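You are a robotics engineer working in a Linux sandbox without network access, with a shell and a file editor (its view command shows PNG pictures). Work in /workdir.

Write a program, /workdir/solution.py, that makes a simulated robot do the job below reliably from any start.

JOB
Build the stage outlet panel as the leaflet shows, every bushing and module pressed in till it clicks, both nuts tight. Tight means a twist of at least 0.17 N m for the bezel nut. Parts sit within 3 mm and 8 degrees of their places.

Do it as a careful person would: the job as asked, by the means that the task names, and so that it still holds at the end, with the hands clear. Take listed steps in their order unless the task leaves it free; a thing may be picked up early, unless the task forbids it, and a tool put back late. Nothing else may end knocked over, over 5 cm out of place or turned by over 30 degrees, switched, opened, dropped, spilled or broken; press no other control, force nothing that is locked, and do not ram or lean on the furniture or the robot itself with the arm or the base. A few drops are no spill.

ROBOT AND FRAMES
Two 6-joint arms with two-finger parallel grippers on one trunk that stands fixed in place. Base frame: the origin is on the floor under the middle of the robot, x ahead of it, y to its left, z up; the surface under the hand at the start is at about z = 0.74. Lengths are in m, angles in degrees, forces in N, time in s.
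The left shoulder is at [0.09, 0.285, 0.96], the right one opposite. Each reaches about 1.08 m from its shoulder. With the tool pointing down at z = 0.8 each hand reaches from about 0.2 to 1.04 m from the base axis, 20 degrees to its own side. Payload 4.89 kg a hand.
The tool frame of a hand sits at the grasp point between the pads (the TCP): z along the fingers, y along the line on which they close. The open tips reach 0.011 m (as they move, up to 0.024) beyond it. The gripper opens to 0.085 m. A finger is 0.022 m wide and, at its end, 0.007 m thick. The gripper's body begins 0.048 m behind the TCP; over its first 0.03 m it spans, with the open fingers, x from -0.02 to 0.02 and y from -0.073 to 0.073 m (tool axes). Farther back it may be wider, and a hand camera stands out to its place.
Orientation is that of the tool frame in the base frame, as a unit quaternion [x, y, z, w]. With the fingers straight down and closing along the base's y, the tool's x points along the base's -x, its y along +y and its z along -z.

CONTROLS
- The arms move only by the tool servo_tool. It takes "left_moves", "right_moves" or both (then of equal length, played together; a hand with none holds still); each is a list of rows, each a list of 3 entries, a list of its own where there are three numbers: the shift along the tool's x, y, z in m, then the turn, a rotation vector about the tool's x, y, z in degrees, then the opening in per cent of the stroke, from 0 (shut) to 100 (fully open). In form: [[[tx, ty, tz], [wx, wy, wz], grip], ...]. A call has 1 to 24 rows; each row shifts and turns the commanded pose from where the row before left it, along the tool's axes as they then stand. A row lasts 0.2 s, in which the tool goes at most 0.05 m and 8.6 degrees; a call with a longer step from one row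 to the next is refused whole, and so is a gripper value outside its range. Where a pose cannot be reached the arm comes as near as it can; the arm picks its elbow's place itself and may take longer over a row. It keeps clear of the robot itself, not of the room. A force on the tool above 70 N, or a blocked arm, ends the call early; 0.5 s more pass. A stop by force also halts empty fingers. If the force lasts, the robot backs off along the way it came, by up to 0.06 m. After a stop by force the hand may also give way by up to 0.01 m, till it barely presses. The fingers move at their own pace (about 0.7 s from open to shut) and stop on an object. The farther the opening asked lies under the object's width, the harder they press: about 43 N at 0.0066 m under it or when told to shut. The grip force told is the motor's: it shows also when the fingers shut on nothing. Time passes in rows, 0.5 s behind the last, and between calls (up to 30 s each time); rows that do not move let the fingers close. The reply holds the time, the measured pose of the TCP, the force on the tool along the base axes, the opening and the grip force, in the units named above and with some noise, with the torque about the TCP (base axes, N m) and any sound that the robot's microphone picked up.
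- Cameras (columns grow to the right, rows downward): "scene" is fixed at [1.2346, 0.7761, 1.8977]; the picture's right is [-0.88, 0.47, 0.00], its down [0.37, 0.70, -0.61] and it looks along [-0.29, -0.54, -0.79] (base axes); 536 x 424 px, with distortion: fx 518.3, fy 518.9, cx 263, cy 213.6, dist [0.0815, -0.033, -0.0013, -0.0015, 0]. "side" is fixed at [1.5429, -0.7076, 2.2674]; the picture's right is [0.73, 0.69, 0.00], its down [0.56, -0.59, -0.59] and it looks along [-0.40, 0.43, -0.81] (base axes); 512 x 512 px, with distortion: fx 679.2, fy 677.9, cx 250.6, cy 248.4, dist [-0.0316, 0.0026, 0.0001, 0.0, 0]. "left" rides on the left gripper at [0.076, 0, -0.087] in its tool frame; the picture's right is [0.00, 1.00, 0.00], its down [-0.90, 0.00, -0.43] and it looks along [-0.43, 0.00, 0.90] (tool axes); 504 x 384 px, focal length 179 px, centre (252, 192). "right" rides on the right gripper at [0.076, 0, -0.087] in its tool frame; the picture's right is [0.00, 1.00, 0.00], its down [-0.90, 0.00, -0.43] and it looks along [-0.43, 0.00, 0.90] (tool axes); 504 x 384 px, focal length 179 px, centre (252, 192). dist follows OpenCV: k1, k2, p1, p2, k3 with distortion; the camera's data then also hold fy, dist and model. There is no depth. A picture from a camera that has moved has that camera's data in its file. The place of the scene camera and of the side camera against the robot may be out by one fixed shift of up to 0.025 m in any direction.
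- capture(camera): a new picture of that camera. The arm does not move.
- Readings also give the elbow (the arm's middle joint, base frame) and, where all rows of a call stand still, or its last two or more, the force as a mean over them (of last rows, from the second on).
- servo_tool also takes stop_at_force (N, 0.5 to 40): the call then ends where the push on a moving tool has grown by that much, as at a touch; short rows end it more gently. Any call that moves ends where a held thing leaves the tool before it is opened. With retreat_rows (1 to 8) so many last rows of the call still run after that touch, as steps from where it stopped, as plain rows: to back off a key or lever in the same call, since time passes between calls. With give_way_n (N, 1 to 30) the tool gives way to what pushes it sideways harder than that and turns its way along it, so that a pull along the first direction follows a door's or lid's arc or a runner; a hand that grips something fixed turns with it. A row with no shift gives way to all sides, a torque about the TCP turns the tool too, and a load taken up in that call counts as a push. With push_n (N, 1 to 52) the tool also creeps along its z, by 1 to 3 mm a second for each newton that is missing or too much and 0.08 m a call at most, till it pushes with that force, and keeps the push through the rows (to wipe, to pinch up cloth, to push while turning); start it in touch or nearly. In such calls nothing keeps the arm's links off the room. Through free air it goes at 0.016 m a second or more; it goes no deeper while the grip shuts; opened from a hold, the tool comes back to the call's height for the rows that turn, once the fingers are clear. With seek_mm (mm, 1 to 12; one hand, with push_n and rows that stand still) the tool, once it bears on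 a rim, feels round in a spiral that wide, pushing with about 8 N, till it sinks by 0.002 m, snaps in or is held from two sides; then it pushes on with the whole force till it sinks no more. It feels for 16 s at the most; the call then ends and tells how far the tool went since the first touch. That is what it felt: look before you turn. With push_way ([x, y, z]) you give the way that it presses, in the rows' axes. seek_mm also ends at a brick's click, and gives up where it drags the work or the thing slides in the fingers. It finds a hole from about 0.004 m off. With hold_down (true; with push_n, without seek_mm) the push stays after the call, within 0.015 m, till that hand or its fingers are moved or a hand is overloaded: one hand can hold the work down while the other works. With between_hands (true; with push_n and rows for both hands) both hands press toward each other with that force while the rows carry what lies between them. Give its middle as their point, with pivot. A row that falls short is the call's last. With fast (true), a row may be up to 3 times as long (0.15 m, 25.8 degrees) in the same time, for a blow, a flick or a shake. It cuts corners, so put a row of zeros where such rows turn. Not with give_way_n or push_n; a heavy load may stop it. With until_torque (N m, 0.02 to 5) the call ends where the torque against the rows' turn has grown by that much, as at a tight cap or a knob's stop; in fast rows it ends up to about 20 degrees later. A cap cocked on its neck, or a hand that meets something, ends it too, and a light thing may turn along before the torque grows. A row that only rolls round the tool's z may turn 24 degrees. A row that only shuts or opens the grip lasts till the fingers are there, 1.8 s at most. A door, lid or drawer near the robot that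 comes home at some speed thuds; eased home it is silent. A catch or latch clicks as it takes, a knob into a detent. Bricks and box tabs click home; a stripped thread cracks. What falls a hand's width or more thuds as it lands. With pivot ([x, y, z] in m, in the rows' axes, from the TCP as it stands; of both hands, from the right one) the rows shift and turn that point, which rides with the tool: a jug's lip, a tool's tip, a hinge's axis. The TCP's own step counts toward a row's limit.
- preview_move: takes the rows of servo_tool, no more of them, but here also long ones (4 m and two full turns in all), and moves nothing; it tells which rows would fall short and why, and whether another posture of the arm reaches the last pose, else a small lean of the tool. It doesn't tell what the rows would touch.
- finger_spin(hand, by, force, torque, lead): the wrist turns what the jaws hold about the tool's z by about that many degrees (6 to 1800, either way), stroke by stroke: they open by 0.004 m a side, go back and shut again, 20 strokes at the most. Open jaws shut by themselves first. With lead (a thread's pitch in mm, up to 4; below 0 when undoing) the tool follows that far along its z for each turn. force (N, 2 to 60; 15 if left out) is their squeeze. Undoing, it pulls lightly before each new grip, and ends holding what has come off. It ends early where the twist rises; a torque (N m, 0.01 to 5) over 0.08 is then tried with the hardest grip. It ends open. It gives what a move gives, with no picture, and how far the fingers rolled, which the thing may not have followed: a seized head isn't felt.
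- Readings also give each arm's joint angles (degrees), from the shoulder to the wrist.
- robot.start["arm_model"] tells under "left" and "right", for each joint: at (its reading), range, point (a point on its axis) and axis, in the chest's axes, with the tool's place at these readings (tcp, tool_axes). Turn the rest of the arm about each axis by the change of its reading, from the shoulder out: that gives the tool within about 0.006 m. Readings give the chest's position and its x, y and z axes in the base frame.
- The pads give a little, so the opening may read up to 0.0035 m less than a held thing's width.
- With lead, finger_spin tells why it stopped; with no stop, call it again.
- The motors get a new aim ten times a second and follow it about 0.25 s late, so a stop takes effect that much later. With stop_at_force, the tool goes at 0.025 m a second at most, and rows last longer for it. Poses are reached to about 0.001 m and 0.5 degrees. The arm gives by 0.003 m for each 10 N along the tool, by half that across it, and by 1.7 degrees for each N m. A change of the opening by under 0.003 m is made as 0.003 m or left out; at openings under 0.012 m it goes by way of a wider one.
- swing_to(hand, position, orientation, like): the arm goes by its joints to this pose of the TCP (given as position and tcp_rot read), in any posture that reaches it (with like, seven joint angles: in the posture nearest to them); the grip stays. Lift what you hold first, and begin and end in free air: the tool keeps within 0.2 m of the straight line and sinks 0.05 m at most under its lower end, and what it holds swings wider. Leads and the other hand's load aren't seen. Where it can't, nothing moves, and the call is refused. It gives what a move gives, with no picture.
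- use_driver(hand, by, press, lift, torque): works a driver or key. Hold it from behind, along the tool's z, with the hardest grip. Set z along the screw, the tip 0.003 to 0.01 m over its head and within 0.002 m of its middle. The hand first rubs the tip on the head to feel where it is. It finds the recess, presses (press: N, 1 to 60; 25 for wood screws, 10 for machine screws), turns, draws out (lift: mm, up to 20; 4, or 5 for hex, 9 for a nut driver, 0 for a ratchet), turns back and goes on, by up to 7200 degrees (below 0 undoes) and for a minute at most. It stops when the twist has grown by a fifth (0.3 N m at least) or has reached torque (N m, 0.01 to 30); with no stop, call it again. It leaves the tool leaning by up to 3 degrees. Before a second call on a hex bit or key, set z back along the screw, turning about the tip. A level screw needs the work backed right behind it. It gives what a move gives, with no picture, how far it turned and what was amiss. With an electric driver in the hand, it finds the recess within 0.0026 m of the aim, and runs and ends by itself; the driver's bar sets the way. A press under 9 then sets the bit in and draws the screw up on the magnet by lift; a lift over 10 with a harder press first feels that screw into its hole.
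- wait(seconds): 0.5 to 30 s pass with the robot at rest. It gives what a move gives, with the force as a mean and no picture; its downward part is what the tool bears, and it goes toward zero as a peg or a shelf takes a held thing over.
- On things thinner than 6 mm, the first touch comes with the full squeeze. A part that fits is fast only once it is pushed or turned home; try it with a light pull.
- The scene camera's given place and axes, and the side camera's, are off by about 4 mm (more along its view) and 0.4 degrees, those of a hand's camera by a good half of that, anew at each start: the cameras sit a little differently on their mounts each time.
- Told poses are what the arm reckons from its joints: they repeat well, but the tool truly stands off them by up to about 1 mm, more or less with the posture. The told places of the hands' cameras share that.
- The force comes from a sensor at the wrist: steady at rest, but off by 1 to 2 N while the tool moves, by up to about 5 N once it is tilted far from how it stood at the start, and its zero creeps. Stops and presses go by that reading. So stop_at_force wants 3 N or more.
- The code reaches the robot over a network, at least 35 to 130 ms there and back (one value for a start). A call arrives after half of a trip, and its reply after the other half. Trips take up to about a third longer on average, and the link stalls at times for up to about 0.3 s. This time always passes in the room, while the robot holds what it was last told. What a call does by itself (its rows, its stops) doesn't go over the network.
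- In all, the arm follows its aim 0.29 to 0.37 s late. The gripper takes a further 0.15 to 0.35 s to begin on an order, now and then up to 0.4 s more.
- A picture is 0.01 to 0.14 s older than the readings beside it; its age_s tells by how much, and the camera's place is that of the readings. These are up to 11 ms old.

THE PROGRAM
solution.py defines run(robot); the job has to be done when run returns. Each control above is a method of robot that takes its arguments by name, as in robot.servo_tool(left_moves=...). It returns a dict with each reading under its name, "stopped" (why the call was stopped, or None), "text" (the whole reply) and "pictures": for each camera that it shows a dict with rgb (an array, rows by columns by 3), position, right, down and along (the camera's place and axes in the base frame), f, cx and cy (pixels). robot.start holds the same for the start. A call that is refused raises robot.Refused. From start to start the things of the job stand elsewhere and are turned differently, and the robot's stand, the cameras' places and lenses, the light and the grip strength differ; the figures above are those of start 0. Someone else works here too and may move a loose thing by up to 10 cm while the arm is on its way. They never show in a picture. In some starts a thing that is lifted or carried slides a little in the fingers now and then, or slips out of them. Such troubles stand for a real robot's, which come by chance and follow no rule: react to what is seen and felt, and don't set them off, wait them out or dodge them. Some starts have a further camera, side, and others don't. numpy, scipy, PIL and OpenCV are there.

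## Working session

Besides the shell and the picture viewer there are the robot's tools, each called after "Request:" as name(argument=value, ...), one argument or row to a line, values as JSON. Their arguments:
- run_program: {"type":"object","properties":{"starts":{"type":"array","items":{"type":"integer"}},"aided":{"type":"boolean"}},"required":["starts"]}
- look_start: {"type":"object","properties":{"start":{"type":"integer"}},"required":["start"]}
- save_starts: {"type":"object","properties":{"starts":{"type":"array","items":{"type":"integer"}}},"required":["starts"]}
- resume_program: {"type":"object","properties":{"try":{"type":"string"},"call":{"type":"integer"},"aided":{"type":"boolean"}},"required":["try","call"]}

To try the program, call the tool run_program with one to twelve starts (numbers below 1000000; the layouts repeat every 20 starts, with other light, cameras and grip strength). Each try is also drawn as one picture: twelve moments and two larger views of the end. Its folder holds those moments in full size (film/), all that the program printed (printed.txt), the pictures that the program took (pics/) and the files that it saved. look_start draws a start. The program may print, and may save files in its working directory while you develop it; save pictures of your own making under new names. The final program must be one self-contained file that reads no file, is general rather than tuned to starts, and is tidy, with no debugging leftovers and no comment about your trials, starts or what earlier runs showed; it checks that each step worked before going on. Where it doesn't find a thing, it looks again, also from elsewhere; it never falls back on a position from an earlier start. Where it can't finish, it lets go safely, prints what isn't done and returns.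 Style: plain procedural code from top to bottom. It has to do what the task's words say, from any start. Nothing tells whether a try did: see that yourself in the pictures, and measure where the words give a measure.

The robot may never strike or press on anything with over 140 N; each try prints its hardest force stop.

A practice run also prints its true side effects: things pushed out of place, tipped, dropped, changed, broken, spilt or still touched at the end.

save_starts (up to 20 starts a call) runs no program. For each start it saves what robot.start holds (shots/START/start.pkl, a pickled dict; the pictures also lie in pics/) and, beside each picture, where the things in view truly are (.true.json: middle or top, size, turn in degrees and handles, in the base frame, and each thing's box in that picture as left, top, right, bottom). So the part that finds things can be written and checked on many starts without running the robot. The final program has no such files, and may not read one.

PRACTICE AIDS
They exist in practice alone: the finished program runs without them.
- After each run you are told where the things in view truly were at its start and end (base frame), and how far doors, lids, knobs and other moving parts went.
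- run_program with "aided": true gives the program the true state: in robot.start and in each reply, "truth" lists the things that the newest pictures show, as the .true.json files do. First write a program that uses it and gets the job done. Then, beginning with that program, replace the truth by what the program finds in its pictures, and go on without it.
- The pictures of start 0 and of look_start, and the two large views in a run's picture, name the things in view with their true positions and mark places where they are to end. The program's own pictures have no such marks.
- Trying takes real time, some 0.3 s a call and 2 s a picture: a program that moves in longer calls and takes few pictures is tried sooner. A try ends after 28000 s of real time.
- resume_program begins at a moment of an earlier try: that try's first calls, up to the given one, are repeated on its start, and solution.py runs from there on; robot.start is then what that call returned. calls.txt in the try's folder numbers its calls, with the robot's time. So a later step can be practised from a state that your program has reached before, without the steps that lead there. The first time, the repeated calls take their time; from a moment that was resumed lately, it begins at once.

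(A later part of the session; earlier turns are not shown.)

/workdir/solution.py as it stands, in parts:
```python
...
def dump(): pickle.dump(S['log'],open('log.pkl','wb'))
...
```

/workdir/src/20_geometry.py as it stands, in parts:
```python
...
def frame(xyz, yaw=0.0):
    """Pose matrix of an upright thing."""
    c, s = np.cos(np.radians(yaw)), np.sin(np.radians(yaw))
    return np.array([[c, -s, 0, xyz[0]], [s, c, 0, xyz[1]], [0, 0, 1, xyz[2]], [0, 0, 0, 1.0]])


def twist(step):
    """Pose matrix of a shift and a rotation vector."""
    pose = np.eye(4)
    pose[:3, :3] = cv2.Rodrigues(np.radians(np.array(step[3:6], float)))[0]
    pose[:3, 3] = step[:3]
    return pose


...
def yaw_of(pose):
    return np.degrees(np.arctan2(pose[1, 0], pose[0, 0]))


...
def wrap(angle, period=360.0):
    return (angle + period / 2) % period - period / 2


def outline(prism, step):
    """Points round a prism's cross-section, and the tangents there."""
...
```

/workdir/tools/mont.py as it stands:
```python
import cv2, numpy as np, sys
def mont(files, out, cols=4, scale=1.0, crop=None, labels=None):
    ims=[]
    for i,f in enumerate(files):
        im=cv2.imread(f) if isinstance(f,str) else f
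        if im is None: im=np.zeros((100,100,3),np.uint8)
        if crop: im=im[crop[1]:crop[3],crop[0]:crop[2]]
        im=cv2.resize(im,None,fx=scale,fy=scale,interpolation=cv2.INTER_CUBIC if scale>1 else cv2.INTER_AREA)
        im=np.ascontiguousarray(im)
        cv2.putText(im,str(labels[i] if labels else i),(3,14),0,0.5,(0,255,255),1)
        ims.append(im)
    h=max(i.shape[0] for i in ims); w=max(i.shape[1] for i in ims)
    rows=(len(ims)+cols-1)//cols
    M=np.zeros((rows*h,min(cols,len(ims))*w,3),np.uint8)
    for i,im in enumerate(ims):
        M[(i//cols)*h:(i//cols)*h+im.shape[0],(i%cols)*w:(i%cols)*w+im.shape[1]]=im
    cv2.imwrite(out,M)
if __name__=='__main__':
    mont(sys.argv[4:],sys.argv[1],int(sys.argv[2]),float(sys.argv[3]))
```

View /workdir/v/a.png

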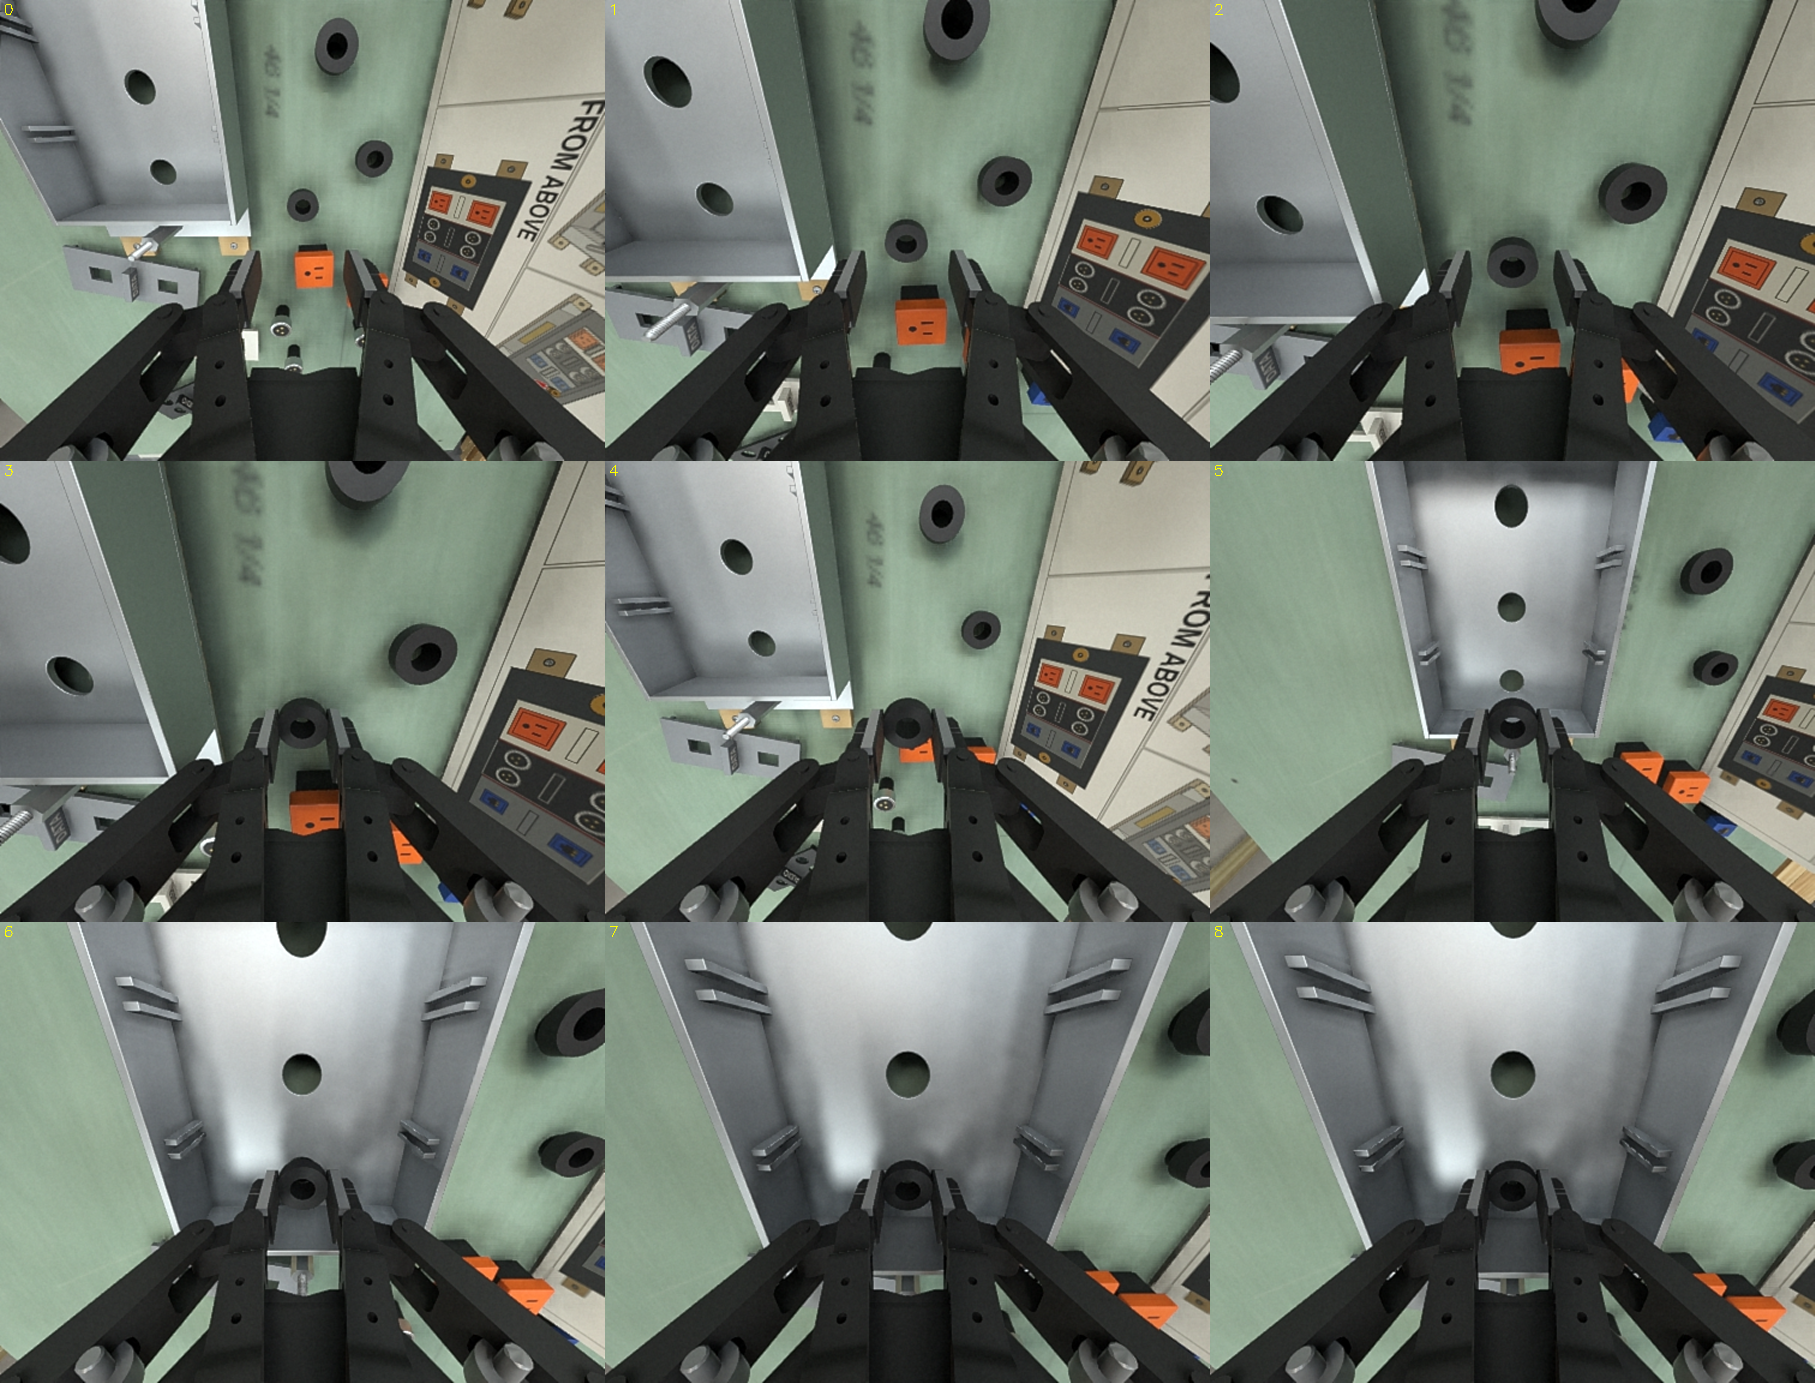

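```bash
cd /workdir && cat > src/00_head.py <<'EOF'
"""Builds the stage outlet panel: bushings, barrier strips, faceplates, modules, bezel and nuts.

Lengths are in millimetres and angles in degrees. Poses are 4 x 4 matrices in the base frame.
"""
import cv2
import numpy as np
from numpy.linalg import inv, norm
from scipy.spatial.transform import Rotation


EOF
cat > src/10_models.py <<'EOF'
# ------------------------------------------------------------------ shapes
# A model is a list of upright prisms, with z = 0 at the thing's foot. A "solid" has edges to look for and a
# "plain" one has none; a "hole" goes through the solids; a "mark" is only an outline.

def block(a, b, z0, z1, x=0.0, y=0.0, role="solid"):
    return "block", a, b, z0, z1, x, y, role


def disc(a, z0, z1, x=0.0, y=0.0, role="solid"):
    return "round", a, a, z0, z1, x, y, role


def faceplate(holes):
    lips = [block(3, 54, 0, 6, x, 0, "plain") for x in (-64, 64)]
    return [block(140, 60, 6, 10), block(7.5, 40, 10, 23)] + lips + holes


BOTH = (-1, 1)
FLOOR, RIM, STUD_TOP = 16.0, 56.0, 79.0
MODELS = {
    "box": [block(140, 243, 13, FLOOR, role="plain"), block(140, 243, FLOOR, FLOOR, role="mark"),
            block(140, 190.5, RIM, RIM, role="mark"), block(133, 183.5, RIM, RIM, role="mark")]
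    + [disc(21.6, 13, FLOOR, 0, y, "hole") for y in (-62, 0, 62)]
    + [block(3.5, 190.5, FLOOR, RIM, 68.25 * s, 0, "plain") for s in BOTH]
    + [block(140, 3.5, FLOOR, RIM, 0, 93.5 * s, "plain") for s in BOTH]
    + [block(5.5, 3, FLOOR, 48, 63.7 * s, 31 * t + 3.75 * u) for s in BOTH for t in BOTH for u in BOTH]
    + [disc(13, FLOOR, 59, 0, 110 * s, "plain") for s in BOTH] + [disc(6, 59, STUD_TOP, 0, 110 * s) for s in BOTH]
    + [block(30, 288, 0, 13, 50 * s, 0, "plain") for s in BOTH],
    "bushing": [disc(30, 8, 18), disc(20, 0, 8), disc(14.3, 0, 18, role="hole")],
    "strip": [block(130, 3, 0, 39)],
    "power plate": faceplate([block(32, 32, 6, 10, 36 * s, 0, "hole") for s in BOTH]),
    "audio plate": faceplate([disc(20.1, 6, 10, 36 * s, 14.5 * t, "hole") for s in BOTH for t in BOTH]),
    "data plate": faceplate([block(22, 18, 6, 10, 36 * s, 0, "hole") for s in BOTH]),
    "power module": [block(38, 38, 22, 32.5), block(30.8, 30.8, 0, 22), block(9.1, 2.5, 32.5, 32.5, -4.5, -5.75, "mark"),
                     block(7.2, 2.5, 32.5, 32.5, -4.5, 5.75, "mark"), disc(5.9, 32.5, 32.5, 6.7, 0, "mark")],
    "audio module": [disc(25, 22, 32.5), disc(19, 0, 22), disc(19, 32.5, 32.5, role="mark")],
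    "data module": [block(27, 23, 22, 32.5), block(20.6, 16.8, 0, 22), block(9, 12.3, 32.5, 32.5, -1.3, 0, "mark")],
    "bezel": [block(156, 250, 0, 10), block(120, 178, 0, 10, role="hole")]
    + [disc(7, 0, 10, 0, 110 * s, "hole") for s in BOTH],
    "nut": [disc(22.3, 0, 11), disc(5.5, 0, 11, role="hole")],
    "rack": [block(90, 92, 0, 5)] + [block(90, 14, 5, 19, 0, 20 * s) for s in BOTH],
}


EOF
cat > src/40_arms.py <<'EOF'
# ------------------------------------------------------------------ arms

SIDE = {"left": 1, "right": -1}
OTHER = {"left": "right", "right": "left"}
DOWN = np.diag([-1.0, 1, -1, 1])
MOUNT = np.array([[0, -0.903, -0.43, 76], [1, 0, 0, 0], [0, -0.43, 0.903, -87], [0, 0, 0, 1]])
state = {}


def fingertip(opening):
    """How far the fingers reach beyond the tool's origin."""
    return np.sqrt(57.5 ** 2 - (opening / 2 - 5.7) ** 2) - 33


def gripper(opening):
    tip = fingertip(opening)
    return ([disc(75, -200, -65)] + [block(22, 7.5, tip - 38, tip, 0, s * (opening / 2 + 3.75)) for s in BOTH]
            + [block(39, 31, -65, tip - 38, 0, s * (opening / 2 + 16)) for s in BOTH])


def raised(pose, by):
    return frame((0, 0, by)) @ pose


def tool_pose(x, y, z, yaw=0.0, lean_x=0.0, lean_y=0.0):
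    """The tool pointing down, turned by yaw, with its fingers leaning toward +x and +y."""
    return twist([x, y, z, lean_y, -lean_x, 0]) @ frame((0, 0, 0), yaw) @ DOWN


def arm_posture(hand, pose):
    """The bearing of the arm's plane, how far the arm is stretched, and its links as (end, end, radius)."""
    side = SIDE[hand]
    shoulder = np.array([60, 420 * side, 960.0])
    wrist = pose[:3, 3] - 242 * pose[:3, 2]
    way = wrist - shoulder
    bearing = np.arctan2(way[1], way[0]) + side * np.arcsin(134 / max(134, norm(way[:2])))
    ahead = np.array([np.cos(bearing), np.sin(bearing), 0])
    across = np.array([-ahead[1], ahead[0], 0])
    link = np.cross(pose[:3, 2], across)
    inward = -side * across
    cuff = wrist - 134 * inward - 100 * link / norm(link)
    out, up = (cuff - shoulder) @ ahead, cuff[2] - shoulder[2]
    stretch = np.hypot(out, up)
    rise = np.arctan2(up, out) + np.arccos(min(1, (425 ** 2 + stretch ** 2 - 392 ** 2) / (2 * 425 * stretch)))
    elbow = shoulder + 425 * (ahead * np.cos(rise) + [0, 0, np.sin(rise)])
    links = [(shoulder + 138 * inward, elbow + 138 * inward, 55), (elbow + 138 * inward, elbow, 60), (elbow, cuff, 42),
             (cuff, cuff + 134 * inward, 45), (cuff + 134 * inward, wrist, 45)]
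    return np.degrees(bearing), stretch, links


def tool_coordinates(hand, pose):
    """The arguments of tool_pose, with the yaw counted the way that the wrist can turn."""
    axis = pose[:3, 2]
    lean = axis[:2] / (norm(axis[:2]) + 1e-9) * np.degrees(np.arctan2(norm(axis[:2]), -axis[2]))
    yaw = yaw_of(twist([0, 0, 0, -lean[1], lean[0], 0]) @ pose @ DOWN)
    bearing = arm_posture(hand, pose)[0]
    return np.array([*pose[:3, 3], bearing + wrap(yaw - bearing), *lean])


def between(hand, start, end, step, turn):
    """Poses along the straight way from start to end."""
    a, b = tool_coordinates(hand, start), tool_coordinates(hand, end)
    count = int(max(norm((b - a)[:3]) / step, (abs(b[3] - a[3]) + norm((b - a)[4:])) / turn)) + 1
    return [tool_pose(*q) for q in np.linspace(a, b, count + 1)]


def note(reply):
    state["readings"].update(reply)
    state["heard"] += " " + str(reply.get("heard") or "")
    return reply


def tool(hand):
    """The measured pose of the tool."""
    pose = frame(np.array(state["readings"][hand + "_position"]) * 1000)
    pose[:3, :3] = Rotation.from_quat(state["readings"][hand + "_tcp_rot"]).as_matrix()
    return pose


def opening_of(hand):
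    return state["readings"][hand + "_opening"] * 1000


def force_on(hand):
    return np.array(state["readings"][hand + "_ft_force"])


def move(hand, *poses, opening=None, step=40.0, turn=8.0, still=0, **options):
    """Takes the tool through the poses. Tells whether something stopped it."""
    if opening is not None:
        state["grip"][hand] = float(np.clip(opening / 0.85, 0, 100))
    way = [state["aim"][hand]]
    for pose in poses:
        way += between(hand, way[-1], pose, step, turn)[1:]
    way += [way[-1]] * (still if poses else max(still, 1))
    steps = [inv(a) @ b for a, b in zip(way, way[1:])]
    rows = [[(s[:3, 3] / 1000).tolist(), Rotation.from_matrix(s[:3, :3]).as_rotvec(degrees=True).tolist(),
             state["grip"][hand]] for s in steps]
    for first in range(0, len(rows), 24):
        reply = note(state["robot"].servo_tool(**{hand + "_moves": rows[first:first + 24]}, **options))
        if reply["stopped"] or "push_n" in options:
            state["aim"][hand] = tool(hand)
            return bool(reply["stopped"])
    state["aim"][hand] = way[-1]
    return False


def settle(hand):
    """In free air: draws the reckoned aim toward where the tool has come to rest."""
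    aim, now = tool_coordinates(hand, state["aim"][hand]), tool_coordinates(hand, tool(hand))
    state["aim"][hand] = tool_pose(*(aim + (1.0 if norm(now - aim) > 3 else 0.4) * (now - aim)))


def look(hand):
    """Takes a picture with a hand's camera."""
    picture = note(state["robot"].capture(camera=hand))["pictures"][hand]
    told = frame(np.array(picture["position"]) * 1000)
    told[:3, :3] = np.c_[picture["right"], picture["down"], picture["along"]]
    return make_view(hand, picture["rgb"], told, picture["f"], (picture["cx"], picture["cy"]), tool(hand), opening_of(hand))


def make_view(hand, rgb, told, f, centre, at, opening):
    smooth = cv2.GaussianBlur(rgb.astype(np.float32), (0, 0), 0.6)
    return {"hand": hand, "rgb": rgb, "told": told, "pose": told @ state["mount"][hand], "f": f, "tool": at,
            "centre": np.array(centre) - 0.5, "covers": [(gripper(opening), at)], "opening": opening,
            "slope": [cv2.Scharr(smooth, -1, 1, 0) / 32, cv2.Scharr(smooth, -1, 0, 1) / 32]}


EOF
cat > dev/s1.py <<'EOF'
import pickle
def leaf_clear(hand,pose,xb=650,y0=-225,y1=240):
    o=[]
    for a,b,r in arm_posture(hand,pose)[2]:
        P=np.linspace(a,b,40)-[xb,0,740]; up=np.array([-.5,0,.866])
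        Q=np.clip(P@up,0,305)[:,None]*up; Q[:,1]=np.clip(P[:,1],y0,y1)
        o.append(norm(P-Q,axis=1).min()-r)
    return min(o)
POSES=[(680,330,930,0,0,0),(820,330,920,0,0,0),(950,300,910,0,15,0),(790,110,930,0,0,0),
       (870,50,880,0,12,0),(850,90,880,90,0,0),(850,20,870,-90,0,-25),(800,40,880,-150,0,0),(850,20,880,-150,25,-10)]
def mirror(h,q): s=SIDE[h]; return tool_pose(q[0],q[1]*s,q[2],q[3]*s,q[4],q[5]*s)
def run(robot):
    state.update(robot=robot,readings=dict(robot.start),heard='',grip={h:100. for h in SIDE},mount={h:np.eye(4) for h in SIDE})
    state['aim']={h:tool(h) for h in SIDE}
    out=[]
    def snap(h):
        settle(h); v=look(h); out.append({k:v[k] for k in ('hand','rgb','told','f','tool','opening')}|{'truth':state['readings'].get('truth')})
    for h in SIDE:
        move(h,raised(tool(h),max(0,1120-tool(h)[2,3])),mirror(h,(740,330,1100,0,0,0)),still=2); snap(h)
    for h in SIDE:
        for q in POSES:
            move(h,mirror(h,q),still=2); snap(h)
        move(h,mirror(h,(740,330,1100,0,0,0)))
    pickle.dump(out,open('views.pkl','wb'))
if __name__=='__main__':
    for q in POSES: print(q,arm_posture('left',mirror('left',q))[:2],leaf_clear('left',mirror('left',q)))
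EOF
cat src/00_head.py src/10_models.py src/20_geometry.py src/30_fit.py src/40_arms.py dev/s1.py > solution.py; python3 solution.py
```

```text
(680, 330, 930, 0, 0, 0) (np.float64(4.0908169777744545), np.float64(554.1552129142159)) 159.6839126493634
(820, 330, 920, 0, 0, 0) (np.float64(3.3304586597786705), np.float64(683.9959225390074)) 240.64386439554602
(950, 300, 910, 0, 15, 0) (np.float64(0.970750976226213), np.float64(745.528356934204)) 165.50839602228154
(790, 110, 930, 0, 0, 0) (np.float64(-13.28161338882526), np.float64(713.8973267380761)) 182.9898493340044
(870, 50, 880, 0, 12, 0) (np.float64(-16.843610229475072), np.float64(748.9088025057072)) 118.98502979430512
(850, 90, 880, 90, 0, 0) (np.float64(-13.666737709881748), np.float64(762.9989851094756)) 135.6221956756545
(850, 20, 870, -90, 0, -25) (np.float64(-11.517100207103084), np.float64(743.7223281902566)) 130.93221386278543
(800, 40, 880, -150, 0, 0) (np.float64(-17.911304125868124), np.float64(738.9774249544892)) 135.42516312146014
(850, 20, 880, -150, 25, -10) (np.float64(-17.62813055673488), np.float64(681.5800826973025)) 98.64926482799095
```

Request:
run_program(
  starts=[2,9,14,17,5,11],
  aided=true,
)

```text
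start 2: the program ran to its end; ended at 69 s after 44 calls; force stops 0; side effects: none; picture: runs/008_start2/film.png
truly, at the start (base frame, m): barrier strip middle [0.935, -0.275, 0.765], turned 90.0 degrees; barrier strip middle [0.895, -0.275, 0.765], turned 90.0 degrees; power faceplate middle [0.872, 0.295, 0.751], turned 92.0 degrees; audio faceplate middle [0.989, 0.391, 0.751], turned 97.0 degrees; data faceplate middle [0.925, 0.191, 0.751], turned 71.0 degrees; panel bezel middle [0.768, -0.338, 0.745], turned 91.0 degrees; cable bushing middle [0.857, -0.14, 0.749], turned 118.0 degrees; cable bushing middle [0.712, -0.089, 0.749], turned 76.0 degrees; cable bushing middle [0.753, 0.035, 0.749], turned 65.0 degrees; power module middle [0.736, 0.19, 0.756], turned 85.0 degrees; power module middle [0.652, 0.201, 0.756], turned 115.0 degrees; audio module middle [0.799, 0.17, 0.756], turned 117.0 degrees; audio module middle [0.827, 0.373, 0.756], turned 65.0 degrees; audio module middle [0.76, 0.251, 0.756], turned 76.0 degrees; audio module middle [0.663, 0.315, 0.756], turned 105.0 degrees; data module middle [0.816, 0.421, 0.756], turned 85.0 degrees
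truly, at the end (base frame, m): barrier strip middle [0.935, -0.275, 0.765], turned 90.0 degrees; barrier strip middle [0.895, -0.275, 0.765], turned 90.0 degrees; power faceplate middle [0.872, 0.295, 0.751], turned 92.0 degrees; audio faceplate middle [0.989, 0.391, 0.751], turned 97.0 degrees; data faceplate middle [0.925, 0.191, 0.751], turned 71.0 degrees; panel bezel middle [0.768, -0.338, 0.745], turned 91.0 degrees; cable bushing middle [0.857, -0.14, 0.749], turned 118.0 degrees; cable bushing middle [0.712, -0.089, 0.749], turned 76.0 degrees; cable bushing middle [0.753, 0.035, 0.749], turned 65.0 degrees; power module middle [0.736, 0.19, 0.756], turned 85.0 degrees; power module middle [0.652, 0.201, 0.756], turned 115.0 degrees; audio module middle [0.799, 0.17, 0.756], turned 117.0 degrees; audio module middle [0.827, 0.373, 0.756], turned 65.0 degrees; audio module middle [0.76, 0.251, 0.756], turned 76.0 degrees; audio module middle [0.663, 0.315, 0.756], turned 105.0 degrees; data module middle [0.816, 0.421, 0.756], turned 85.0 degrees

start 9: the program ran to its end; ended at 68 s after 44 calls; force stops 0; side effects: none; picture: runs/008_start9/film.png
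truly, at the start (base frame, m): barrier strip middle [0.935, -0.275, 0.765], turned 90.0 degrees; barrier strip middle [0.895, -0.275, 0.765], turned 90.0 degrees; power faceplate middle [0.91, 0.304, 0.751], turned 95.0 degrees; audio faceplate middle [0.876, 0.433, 0.751], turned 82.0 degrees; data faceplate middle [0.939, 0.202, 0.751], turned 77.0 degrees; panel bezel middle [0.728, -0.331, 0.745], turned 93.0 degrees; cable bushing middle [0.739, -0.136, 0.749], turned 82.0 degrees; cable bushing middle [0.753, -0.019, 0.749], turned 92.0 degrees; cable bushing middle [0.679, -0.029, 0.749], turned 82.0 degrees; power module middle [0.813, 0.186, 0.756], turned 114.0 degrees; power module middle [0.693, 0.193, 0.756], turned 83.0 degrees; audio module middle [0.72, 0.117, 0.756], turned 65.0 degrees; audio module middle [0.754, 0.31, 0.756], turned 65.0 degrees; audio module middle [0.803, 0.323, 0.756], turned 105.0 degrees; audio module middle [0.755, 0.24, 0.756], turned 107.0 degrees; data module middle [0.672, 0.308, 0.756], turned 71.0 degrees
truly, at the end (base frame, m): barrier strip middle [0.935, -0.275, 0.765], turned 90.0 degrees; barrier strip middle [0.895, -0.275, 0.765], turned 90.0 degrees; power faceplate middle [0.91, 0.304, 0.751], turned 95.0 degrees; audio faceplate middle [0.876, 0.433, 0.751], turned 82.0 degrees; data faceplate middle [0.939, 0.202, 0.751], turned 77.0 degrees; panel bezel middle [0.728, -0.331, 0.745], turned 93.0 degrees; cable bushing middle [0.739, -0.136, 0.749], turned 82.0 degrees; cable bushing middle [0.753, -0.019, 0.749], turned 92.0 degrees; cable bushing middle [0.679, -0.029, 0.749], turned 82.0 degrees; power module middle [0.813, 0.186, 0.756], turned 114.0 degrees; power module middle [0.693, 0.193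, 0.756], turned 83.0 degrees; audio module middle [0.72, 0.117, 0.756], turned 65.0 degrees; audio module middle [0.754, 0.31, 0.756], turned 65.0 degrees; audio module middle [0.803, 0.323, 0.756], turned 105.0 degrees; audio module middle [0.755, 0.24, 0.756], turned 107.0 degrees; data module middle [0.672, 0.308, 0.756], turned 71.0 degrees

start 14: the program ran to its end; ended at 69 s after 44 calls; force stops 0; side effects: none; picture: runs/008_start14/film.png
truly, at the start (base frame, m): barrier strip middle [0.935, -0.275, 0.765], turned 90.0 degrees; barrier strip middle [0.895, -0.275, 0.765], turned 90.0 degrees; power faceplate middle [0.931, 0.304, 0.751], turned 91.0 degrees; audio faceplate middle [0.877, 0.435, 0.751], turned 69.0 degrees; data faceplate middle [0.908, 0.206, 0.751], turned 86.0 degrees; panel bezel middle [0.733, -0.341, 0.745], turned 86.0 degrees; cable bushing middle [0.737, -0.071, 0.749], turned 61.0 degrees; cable bushing middle [0.709, -0.005, 0.749], turned 78.0 degrees; cable bushing middle [0.757, 0.089, 0.749], turned 89.0 degrees; power module middle [0.76, 0.176, 0.756], turned 72.0 degrees; power module middle [0.694, 0.173, 0.756], turned 84.0 degrees; audio module middle [0.758, 0.24, 0.756], turned 127.0 degrees; audio module middle [0.654, 0.277, 0.756], turned 106.0 degrees; audio module middle [0.769, 0.311, 0.756], turned 69.0 degrees; audio module middle [0.605, 0.252, 0.756], turned 66.0 degrees; data module middle [0.708, 0.315, 0.756], turned 114.0 degrees
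truly, at the end (base frame, m): barrier strip middle [0.935, -0.275, 0.765], turned 90.0 degrees; barrier strip middle [0.895, -0.275, 0.765], turned 90.0 degrees; power faceplate middle [0.931, 0.304, 0.751], turned 91.0 degrees; audio faceplate middle [0.877, 0.435, 0.751], turned 69.0 degrees; data faceplate middle [0.908, 0.206, 0.751], turned 86.0 degrees; panel bezel middle [0.733, -0.341, 0.745], turned 86.0 degrees; cable bushing middle [0.737, -0.071, 0.749], turned 61.0 degrees; cable bushing middle [0.709, -0.005, 0.749], turned 78.0 degrees; cable bushing middle [0.757, 0.089, 0.749], turned 89.0 degrees; power module middle [0.76, 0.176, 0.756], turned 72.0 degrees; power module middle [0.694, 0.173, 0.756], turned 84.0 degrees; audio module middle [0.758, 0.24, 0.756], turned 127.0 degrees; audio module middle [0.654, 0.277, 0.756], turned 106.0 degrees; audio module middle [0.769, 0.311, 0.756], turned 69.0 degrees; audio module middle [0.605, 0.252, 0.756], turned 66.0 degrees; data module middle [0.708, 0.315, 0.756], turned 114.0 degrees

start 17: the program ran to its end; ended at 68 s after 44 calls; force stops 0; side effects: none; picture: runs/008_start17/film.png
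truly, at the start (base frame, m): barrier strip middle [0.935, -0.275, 0.765], turned 90.0 degrees; barrier strip middle [0.895, -0.275, 0.765], turned 90.0 degrees; power faceplate middle [0.973, 0.297, 0.751], turned 91.0 degrees; audio faceplate middle [0.935, 0.386, 0.751], turned 87.0 degrees; data faceplate middle [0.924, 0.186, 0.751], turned 87.0 degrees; panel bezel middle [0.712, -0.345, 0.745], turned 112.0 degrees; cable bushing middle [0.778, -0.071, 0.749], turned 105.0 degrees; cable bushing middle [0.719, -0.035, 0.749], turned 76.0 degrees; cable bushing middle [0.701, 0.051, 0.749], turned 63.0 degrees; power module middle [0.768, 0.194, 0.756], turned 89.0 degrees; power module middle [0.7, 0.184, 0.756], turned 95.0 degrees; audio module middle [0.772, 0.144, 0.756], turned 102.0 degrees; audio module middle [0.827, 0.347, 0.756], turned 120.0 degrees; audio module middle [0.695, 0.263, 0.756], turned 60.0 degrees; audio module middle [0.693, 0.325, 0.756], turned 85.0 degrees; data module middle [0.761, 0.321, 0.756], turned 108.0 degrees
truly, at the end (base frame, m): barrier strip middle [0.935, -0.275, 0.765], turned 90.0 degrees; barrier strip middle [0.895, -0.275, 0.765], turned 90.0 degrees; power faceplate middle [0.973, 0.297, 0.751], turned 91.0 degrees; audio faceplate middle [0.935, 0.386, 0.751], turned 87.0 degrees; data faceplate middle [0.924, 0.186, 0.751], turned 87.0 degrees; panel bezel middle [0.712, -0.345, 0.745], turned 112.0 degrees; cable bushing middle [0.778, -0.071, 0.749], turned 105.0 degrees; cable bushing middle [0.719, -0.035, 0.749], turned 76.0 degrees; cable bushing middle [0.701, 0.051, 0.749], turned 63.0 degrees; power module middle [0.768, 0.194, 0.756], turned 89.0 degrees; power module middle [0.7, 0.184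, 0.756], turned 95.0 degrees; audio module middle [0.772, 0.144, 0.756], turned 102.0 degrees; audio module middle [0.827, 0.347, 0.756], turned 120.0 degrees; audio module middle [0.695, 0.263, 0.756], turned 60.0 degrees; audio module middle [0.693, 0.325, 0.756], turned 85.0 degrees; data module middle [0.761, 0.321, 0.756], turned 108.0 degrees

start 5: the program ran to its end; ended at 72 s after 44 calls; force stops 0; side effects: none; picture: runs/008_start5/film.png
truly, at the start (base frame, m): barrier strip middle [0.935, -0.275, 0.765], turned 90.0 degrees; barrier strip middle [0.895, -0.275, 0.765], turned 90.0 degrees; power faceplate middle [0.89, 0.295, 0.751], turned 90.0 degrees; audio faceplate middle [0.954, 0.405, 0.751], turned 115.0 degrees; data faceplate middle [0.942, 0.21, 0.751], turned 97.0 degrees; panel bezel middle [0.747, -0.272, 0.745], turned 86.0 degrees; cable bushing middle [0.775, -0.105, 0.749], turned 112.0 degrees; cable bushing middle [0.771, -0.023, 0.749], turned 90.0 degrees; cable bushing middle [0.724, 0.063, 0.749], turned 95.0 degrees; power module middle [0.75, 0.153, 0.756], turned 76.0 degrees; power module middle [0.671, 0.119, 0.756], turned 94.0 degrees; audio module middle [0.779, 0.23, 0.756], turned 119.0 degrees; audio module middle [0.641, 0.244, 0.756], turned 68.0 degrees; audio module middle [0.672, 0.191, 0.756], turned 91.0 degrees; audio module middle [0.68, 0.324, 0.756], turned 60.0 degrees; data module middle [0.832, 0.435, 0.756], turned 67.0 degrees
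truly, at the end (base frame, m): barrier strip middle [0.935, -0.275, 0.765], turned 90.0 degrees; barrier strip middle [0.895, -0.275, 0.765], turned 90.0 degrees; power faceplate middle [0.89, 0.295, 0.751], turned 90.0 degrees; audio faceplate middle [0.954, 0.405, 0.751], turned 115.0 degrees; data faceplate middle [0.942, 0.21, 0.751], turned 97.0 degrees; panel bezel middle [0.747, -0.272, 0.745], turned 86.0 degrees; cable bushing middle [0.775, -0.105, 0.749], turned 112.0 degrees; cable bushing middle [0.771, -0.023, 0.749], turned 90.0 degrees; cable bushing middle [0.724, 0.063, 0.749], turned 95.0 degrees; power module middle [0.75, 0.153, 0.756], turned 76.0 degrees; power module middle [0.671, 0.119, 0.756], turned 94.0 degrees; audio module middle [0.779, 0.23, 0.756], turned 119.0 degrees; audio module middle [0.641, 0.244, 0.756], turned 68.0 degrees; audio module middle [0.672, 0.191, 0.756], turned 91.0 degrees; audio module middle [0.68, 0.324, 0.756], turned 60.0 degrees; data module middle [0.832, 0.435, 0.756], turned 67.0 degrees

start 11: the program ran to its end; ended at 72 s after 44 calls; force stops 0; side effects: none; picture: runs/008_start11/film.png
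truly, at the start (base frame, m): barrier strip middle [0.935, -0.275, 0.765], turned 90.0 degrees; barrier strip middle [0.895, -0.275, 0.765], turned 90.0 degrees; power faceplate middle [0.906, 0.3, 0.751], turned 92.0 degrees; audio faceplate middle [0.976, 0.412, 0.751], turned 126.0 degrees; data faceplate middle [0.987, 0.187, 0.751], turned 73.0 degrees; panel bezel middle [0.747, -0.31, 0.745], turned 81.0 degrees; cable bushing middle [0.738, -0.126, 0.749], turned 65.0 degrees; cable bushing middle [0.702, -0.051, 0.749], turned 103.0 degrees; cable bushing middle [0.855, 0.141, 0.749], turned 117.0 degrees; power module middle [0.733, 0.153, 0.756], turned 75.0 degrees; power module middle [0.672, 0.089, 0.756], turned 96.0 degrees; audio module middle [0.789, 0.194, 0.756], turned 74.0 degrees; audio module middle [0.84, 0.228, 0.756], turned 99.0 degrees; audio module middle [0.625, 0.23, 0.756], turned 67.0 degrees; audio module middle [0.657, 0.311, 0.756], turned 120.0 degrees; data module middle [0.84, 0.407, 0.756], turned 55.0 degrees
truly, at the end (base frame, m): barrier strip middle [0.935, -0.275, 0.765], turned 90.0 degrees; barrier strip middle [0.895, -0.275, 0.765], turned 90.0 degrees; power faceplate middle [0.906, 0.3, 0.751], turned 92.0 degrees; audio faceplate middle [0.976, 0.412, 0.751], turned 126.0 degrees; data faceplate middle [0.987, 0.187, 0.751], turned 73.0 degrees; panel bezel middle [0.747, -0.31, 0.745], turned 81.0 degrees; cable bushing middle [0.738, -0.126, 0.749], turned 65.0 degrees; cable bushing middle [0.702, -0.051, 0.749], turned 103.0 degrees; cable bushing middle [0.855, 0.141, 0.749], turned 117.0 degrees; power module middle [0.733, 0.153, 0.756], turned 75.0 degrees; power module middle [0.672, 0.089,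 0.756], turned 96.0 degrees; audio module middle [0.789, 0.194, 0.756], turned 74.0 degrees; audio module middle [0.84, 0.228, 0.756], turned 99.0 degrees; audio module middle [0.625, 0.23, 0.756], turned 67.0 degrees; audio module middle [0.657, 0.311, 0.756], turned 120.0 degrees; data module middle [0.84, 0.407, 0.756], turned 55.0 degrees
```

```bash
cd /workdir; ls runs; python3 tools/mont.py v/a.png 5 0.75 $(ls runs/008_*/pics/*.png | grep -v 000_ )
```

```text
002_start7
003_start0
004_start0
005_start0
006_start0
007_start0
008_start11
008_start14
008_start17
008_start2
008_start5
008_start9
```

View /workdir/v/a.png

```text
read_image /workdir/v/a.png failed: ret.returncode=1, ret.stderr=b'convert: the picture is 1890x6912 pixels; each side may be at most 4096\n'
```

```bash
cd /workdir && python3 tools/mont.py v/a.png 5 0.75 $(ls runs/008_start2/pics/*.png | grep -v 000_ ); python3 tools/mont.py v/b.png 4 0.9 $(for s in 9 14 17 5 11; do ls runs/008_start$s/pics/*.png | grep -v 000_ | sed -n '4p;5p;13p;14p'; done)
```

```text
(no output)
```

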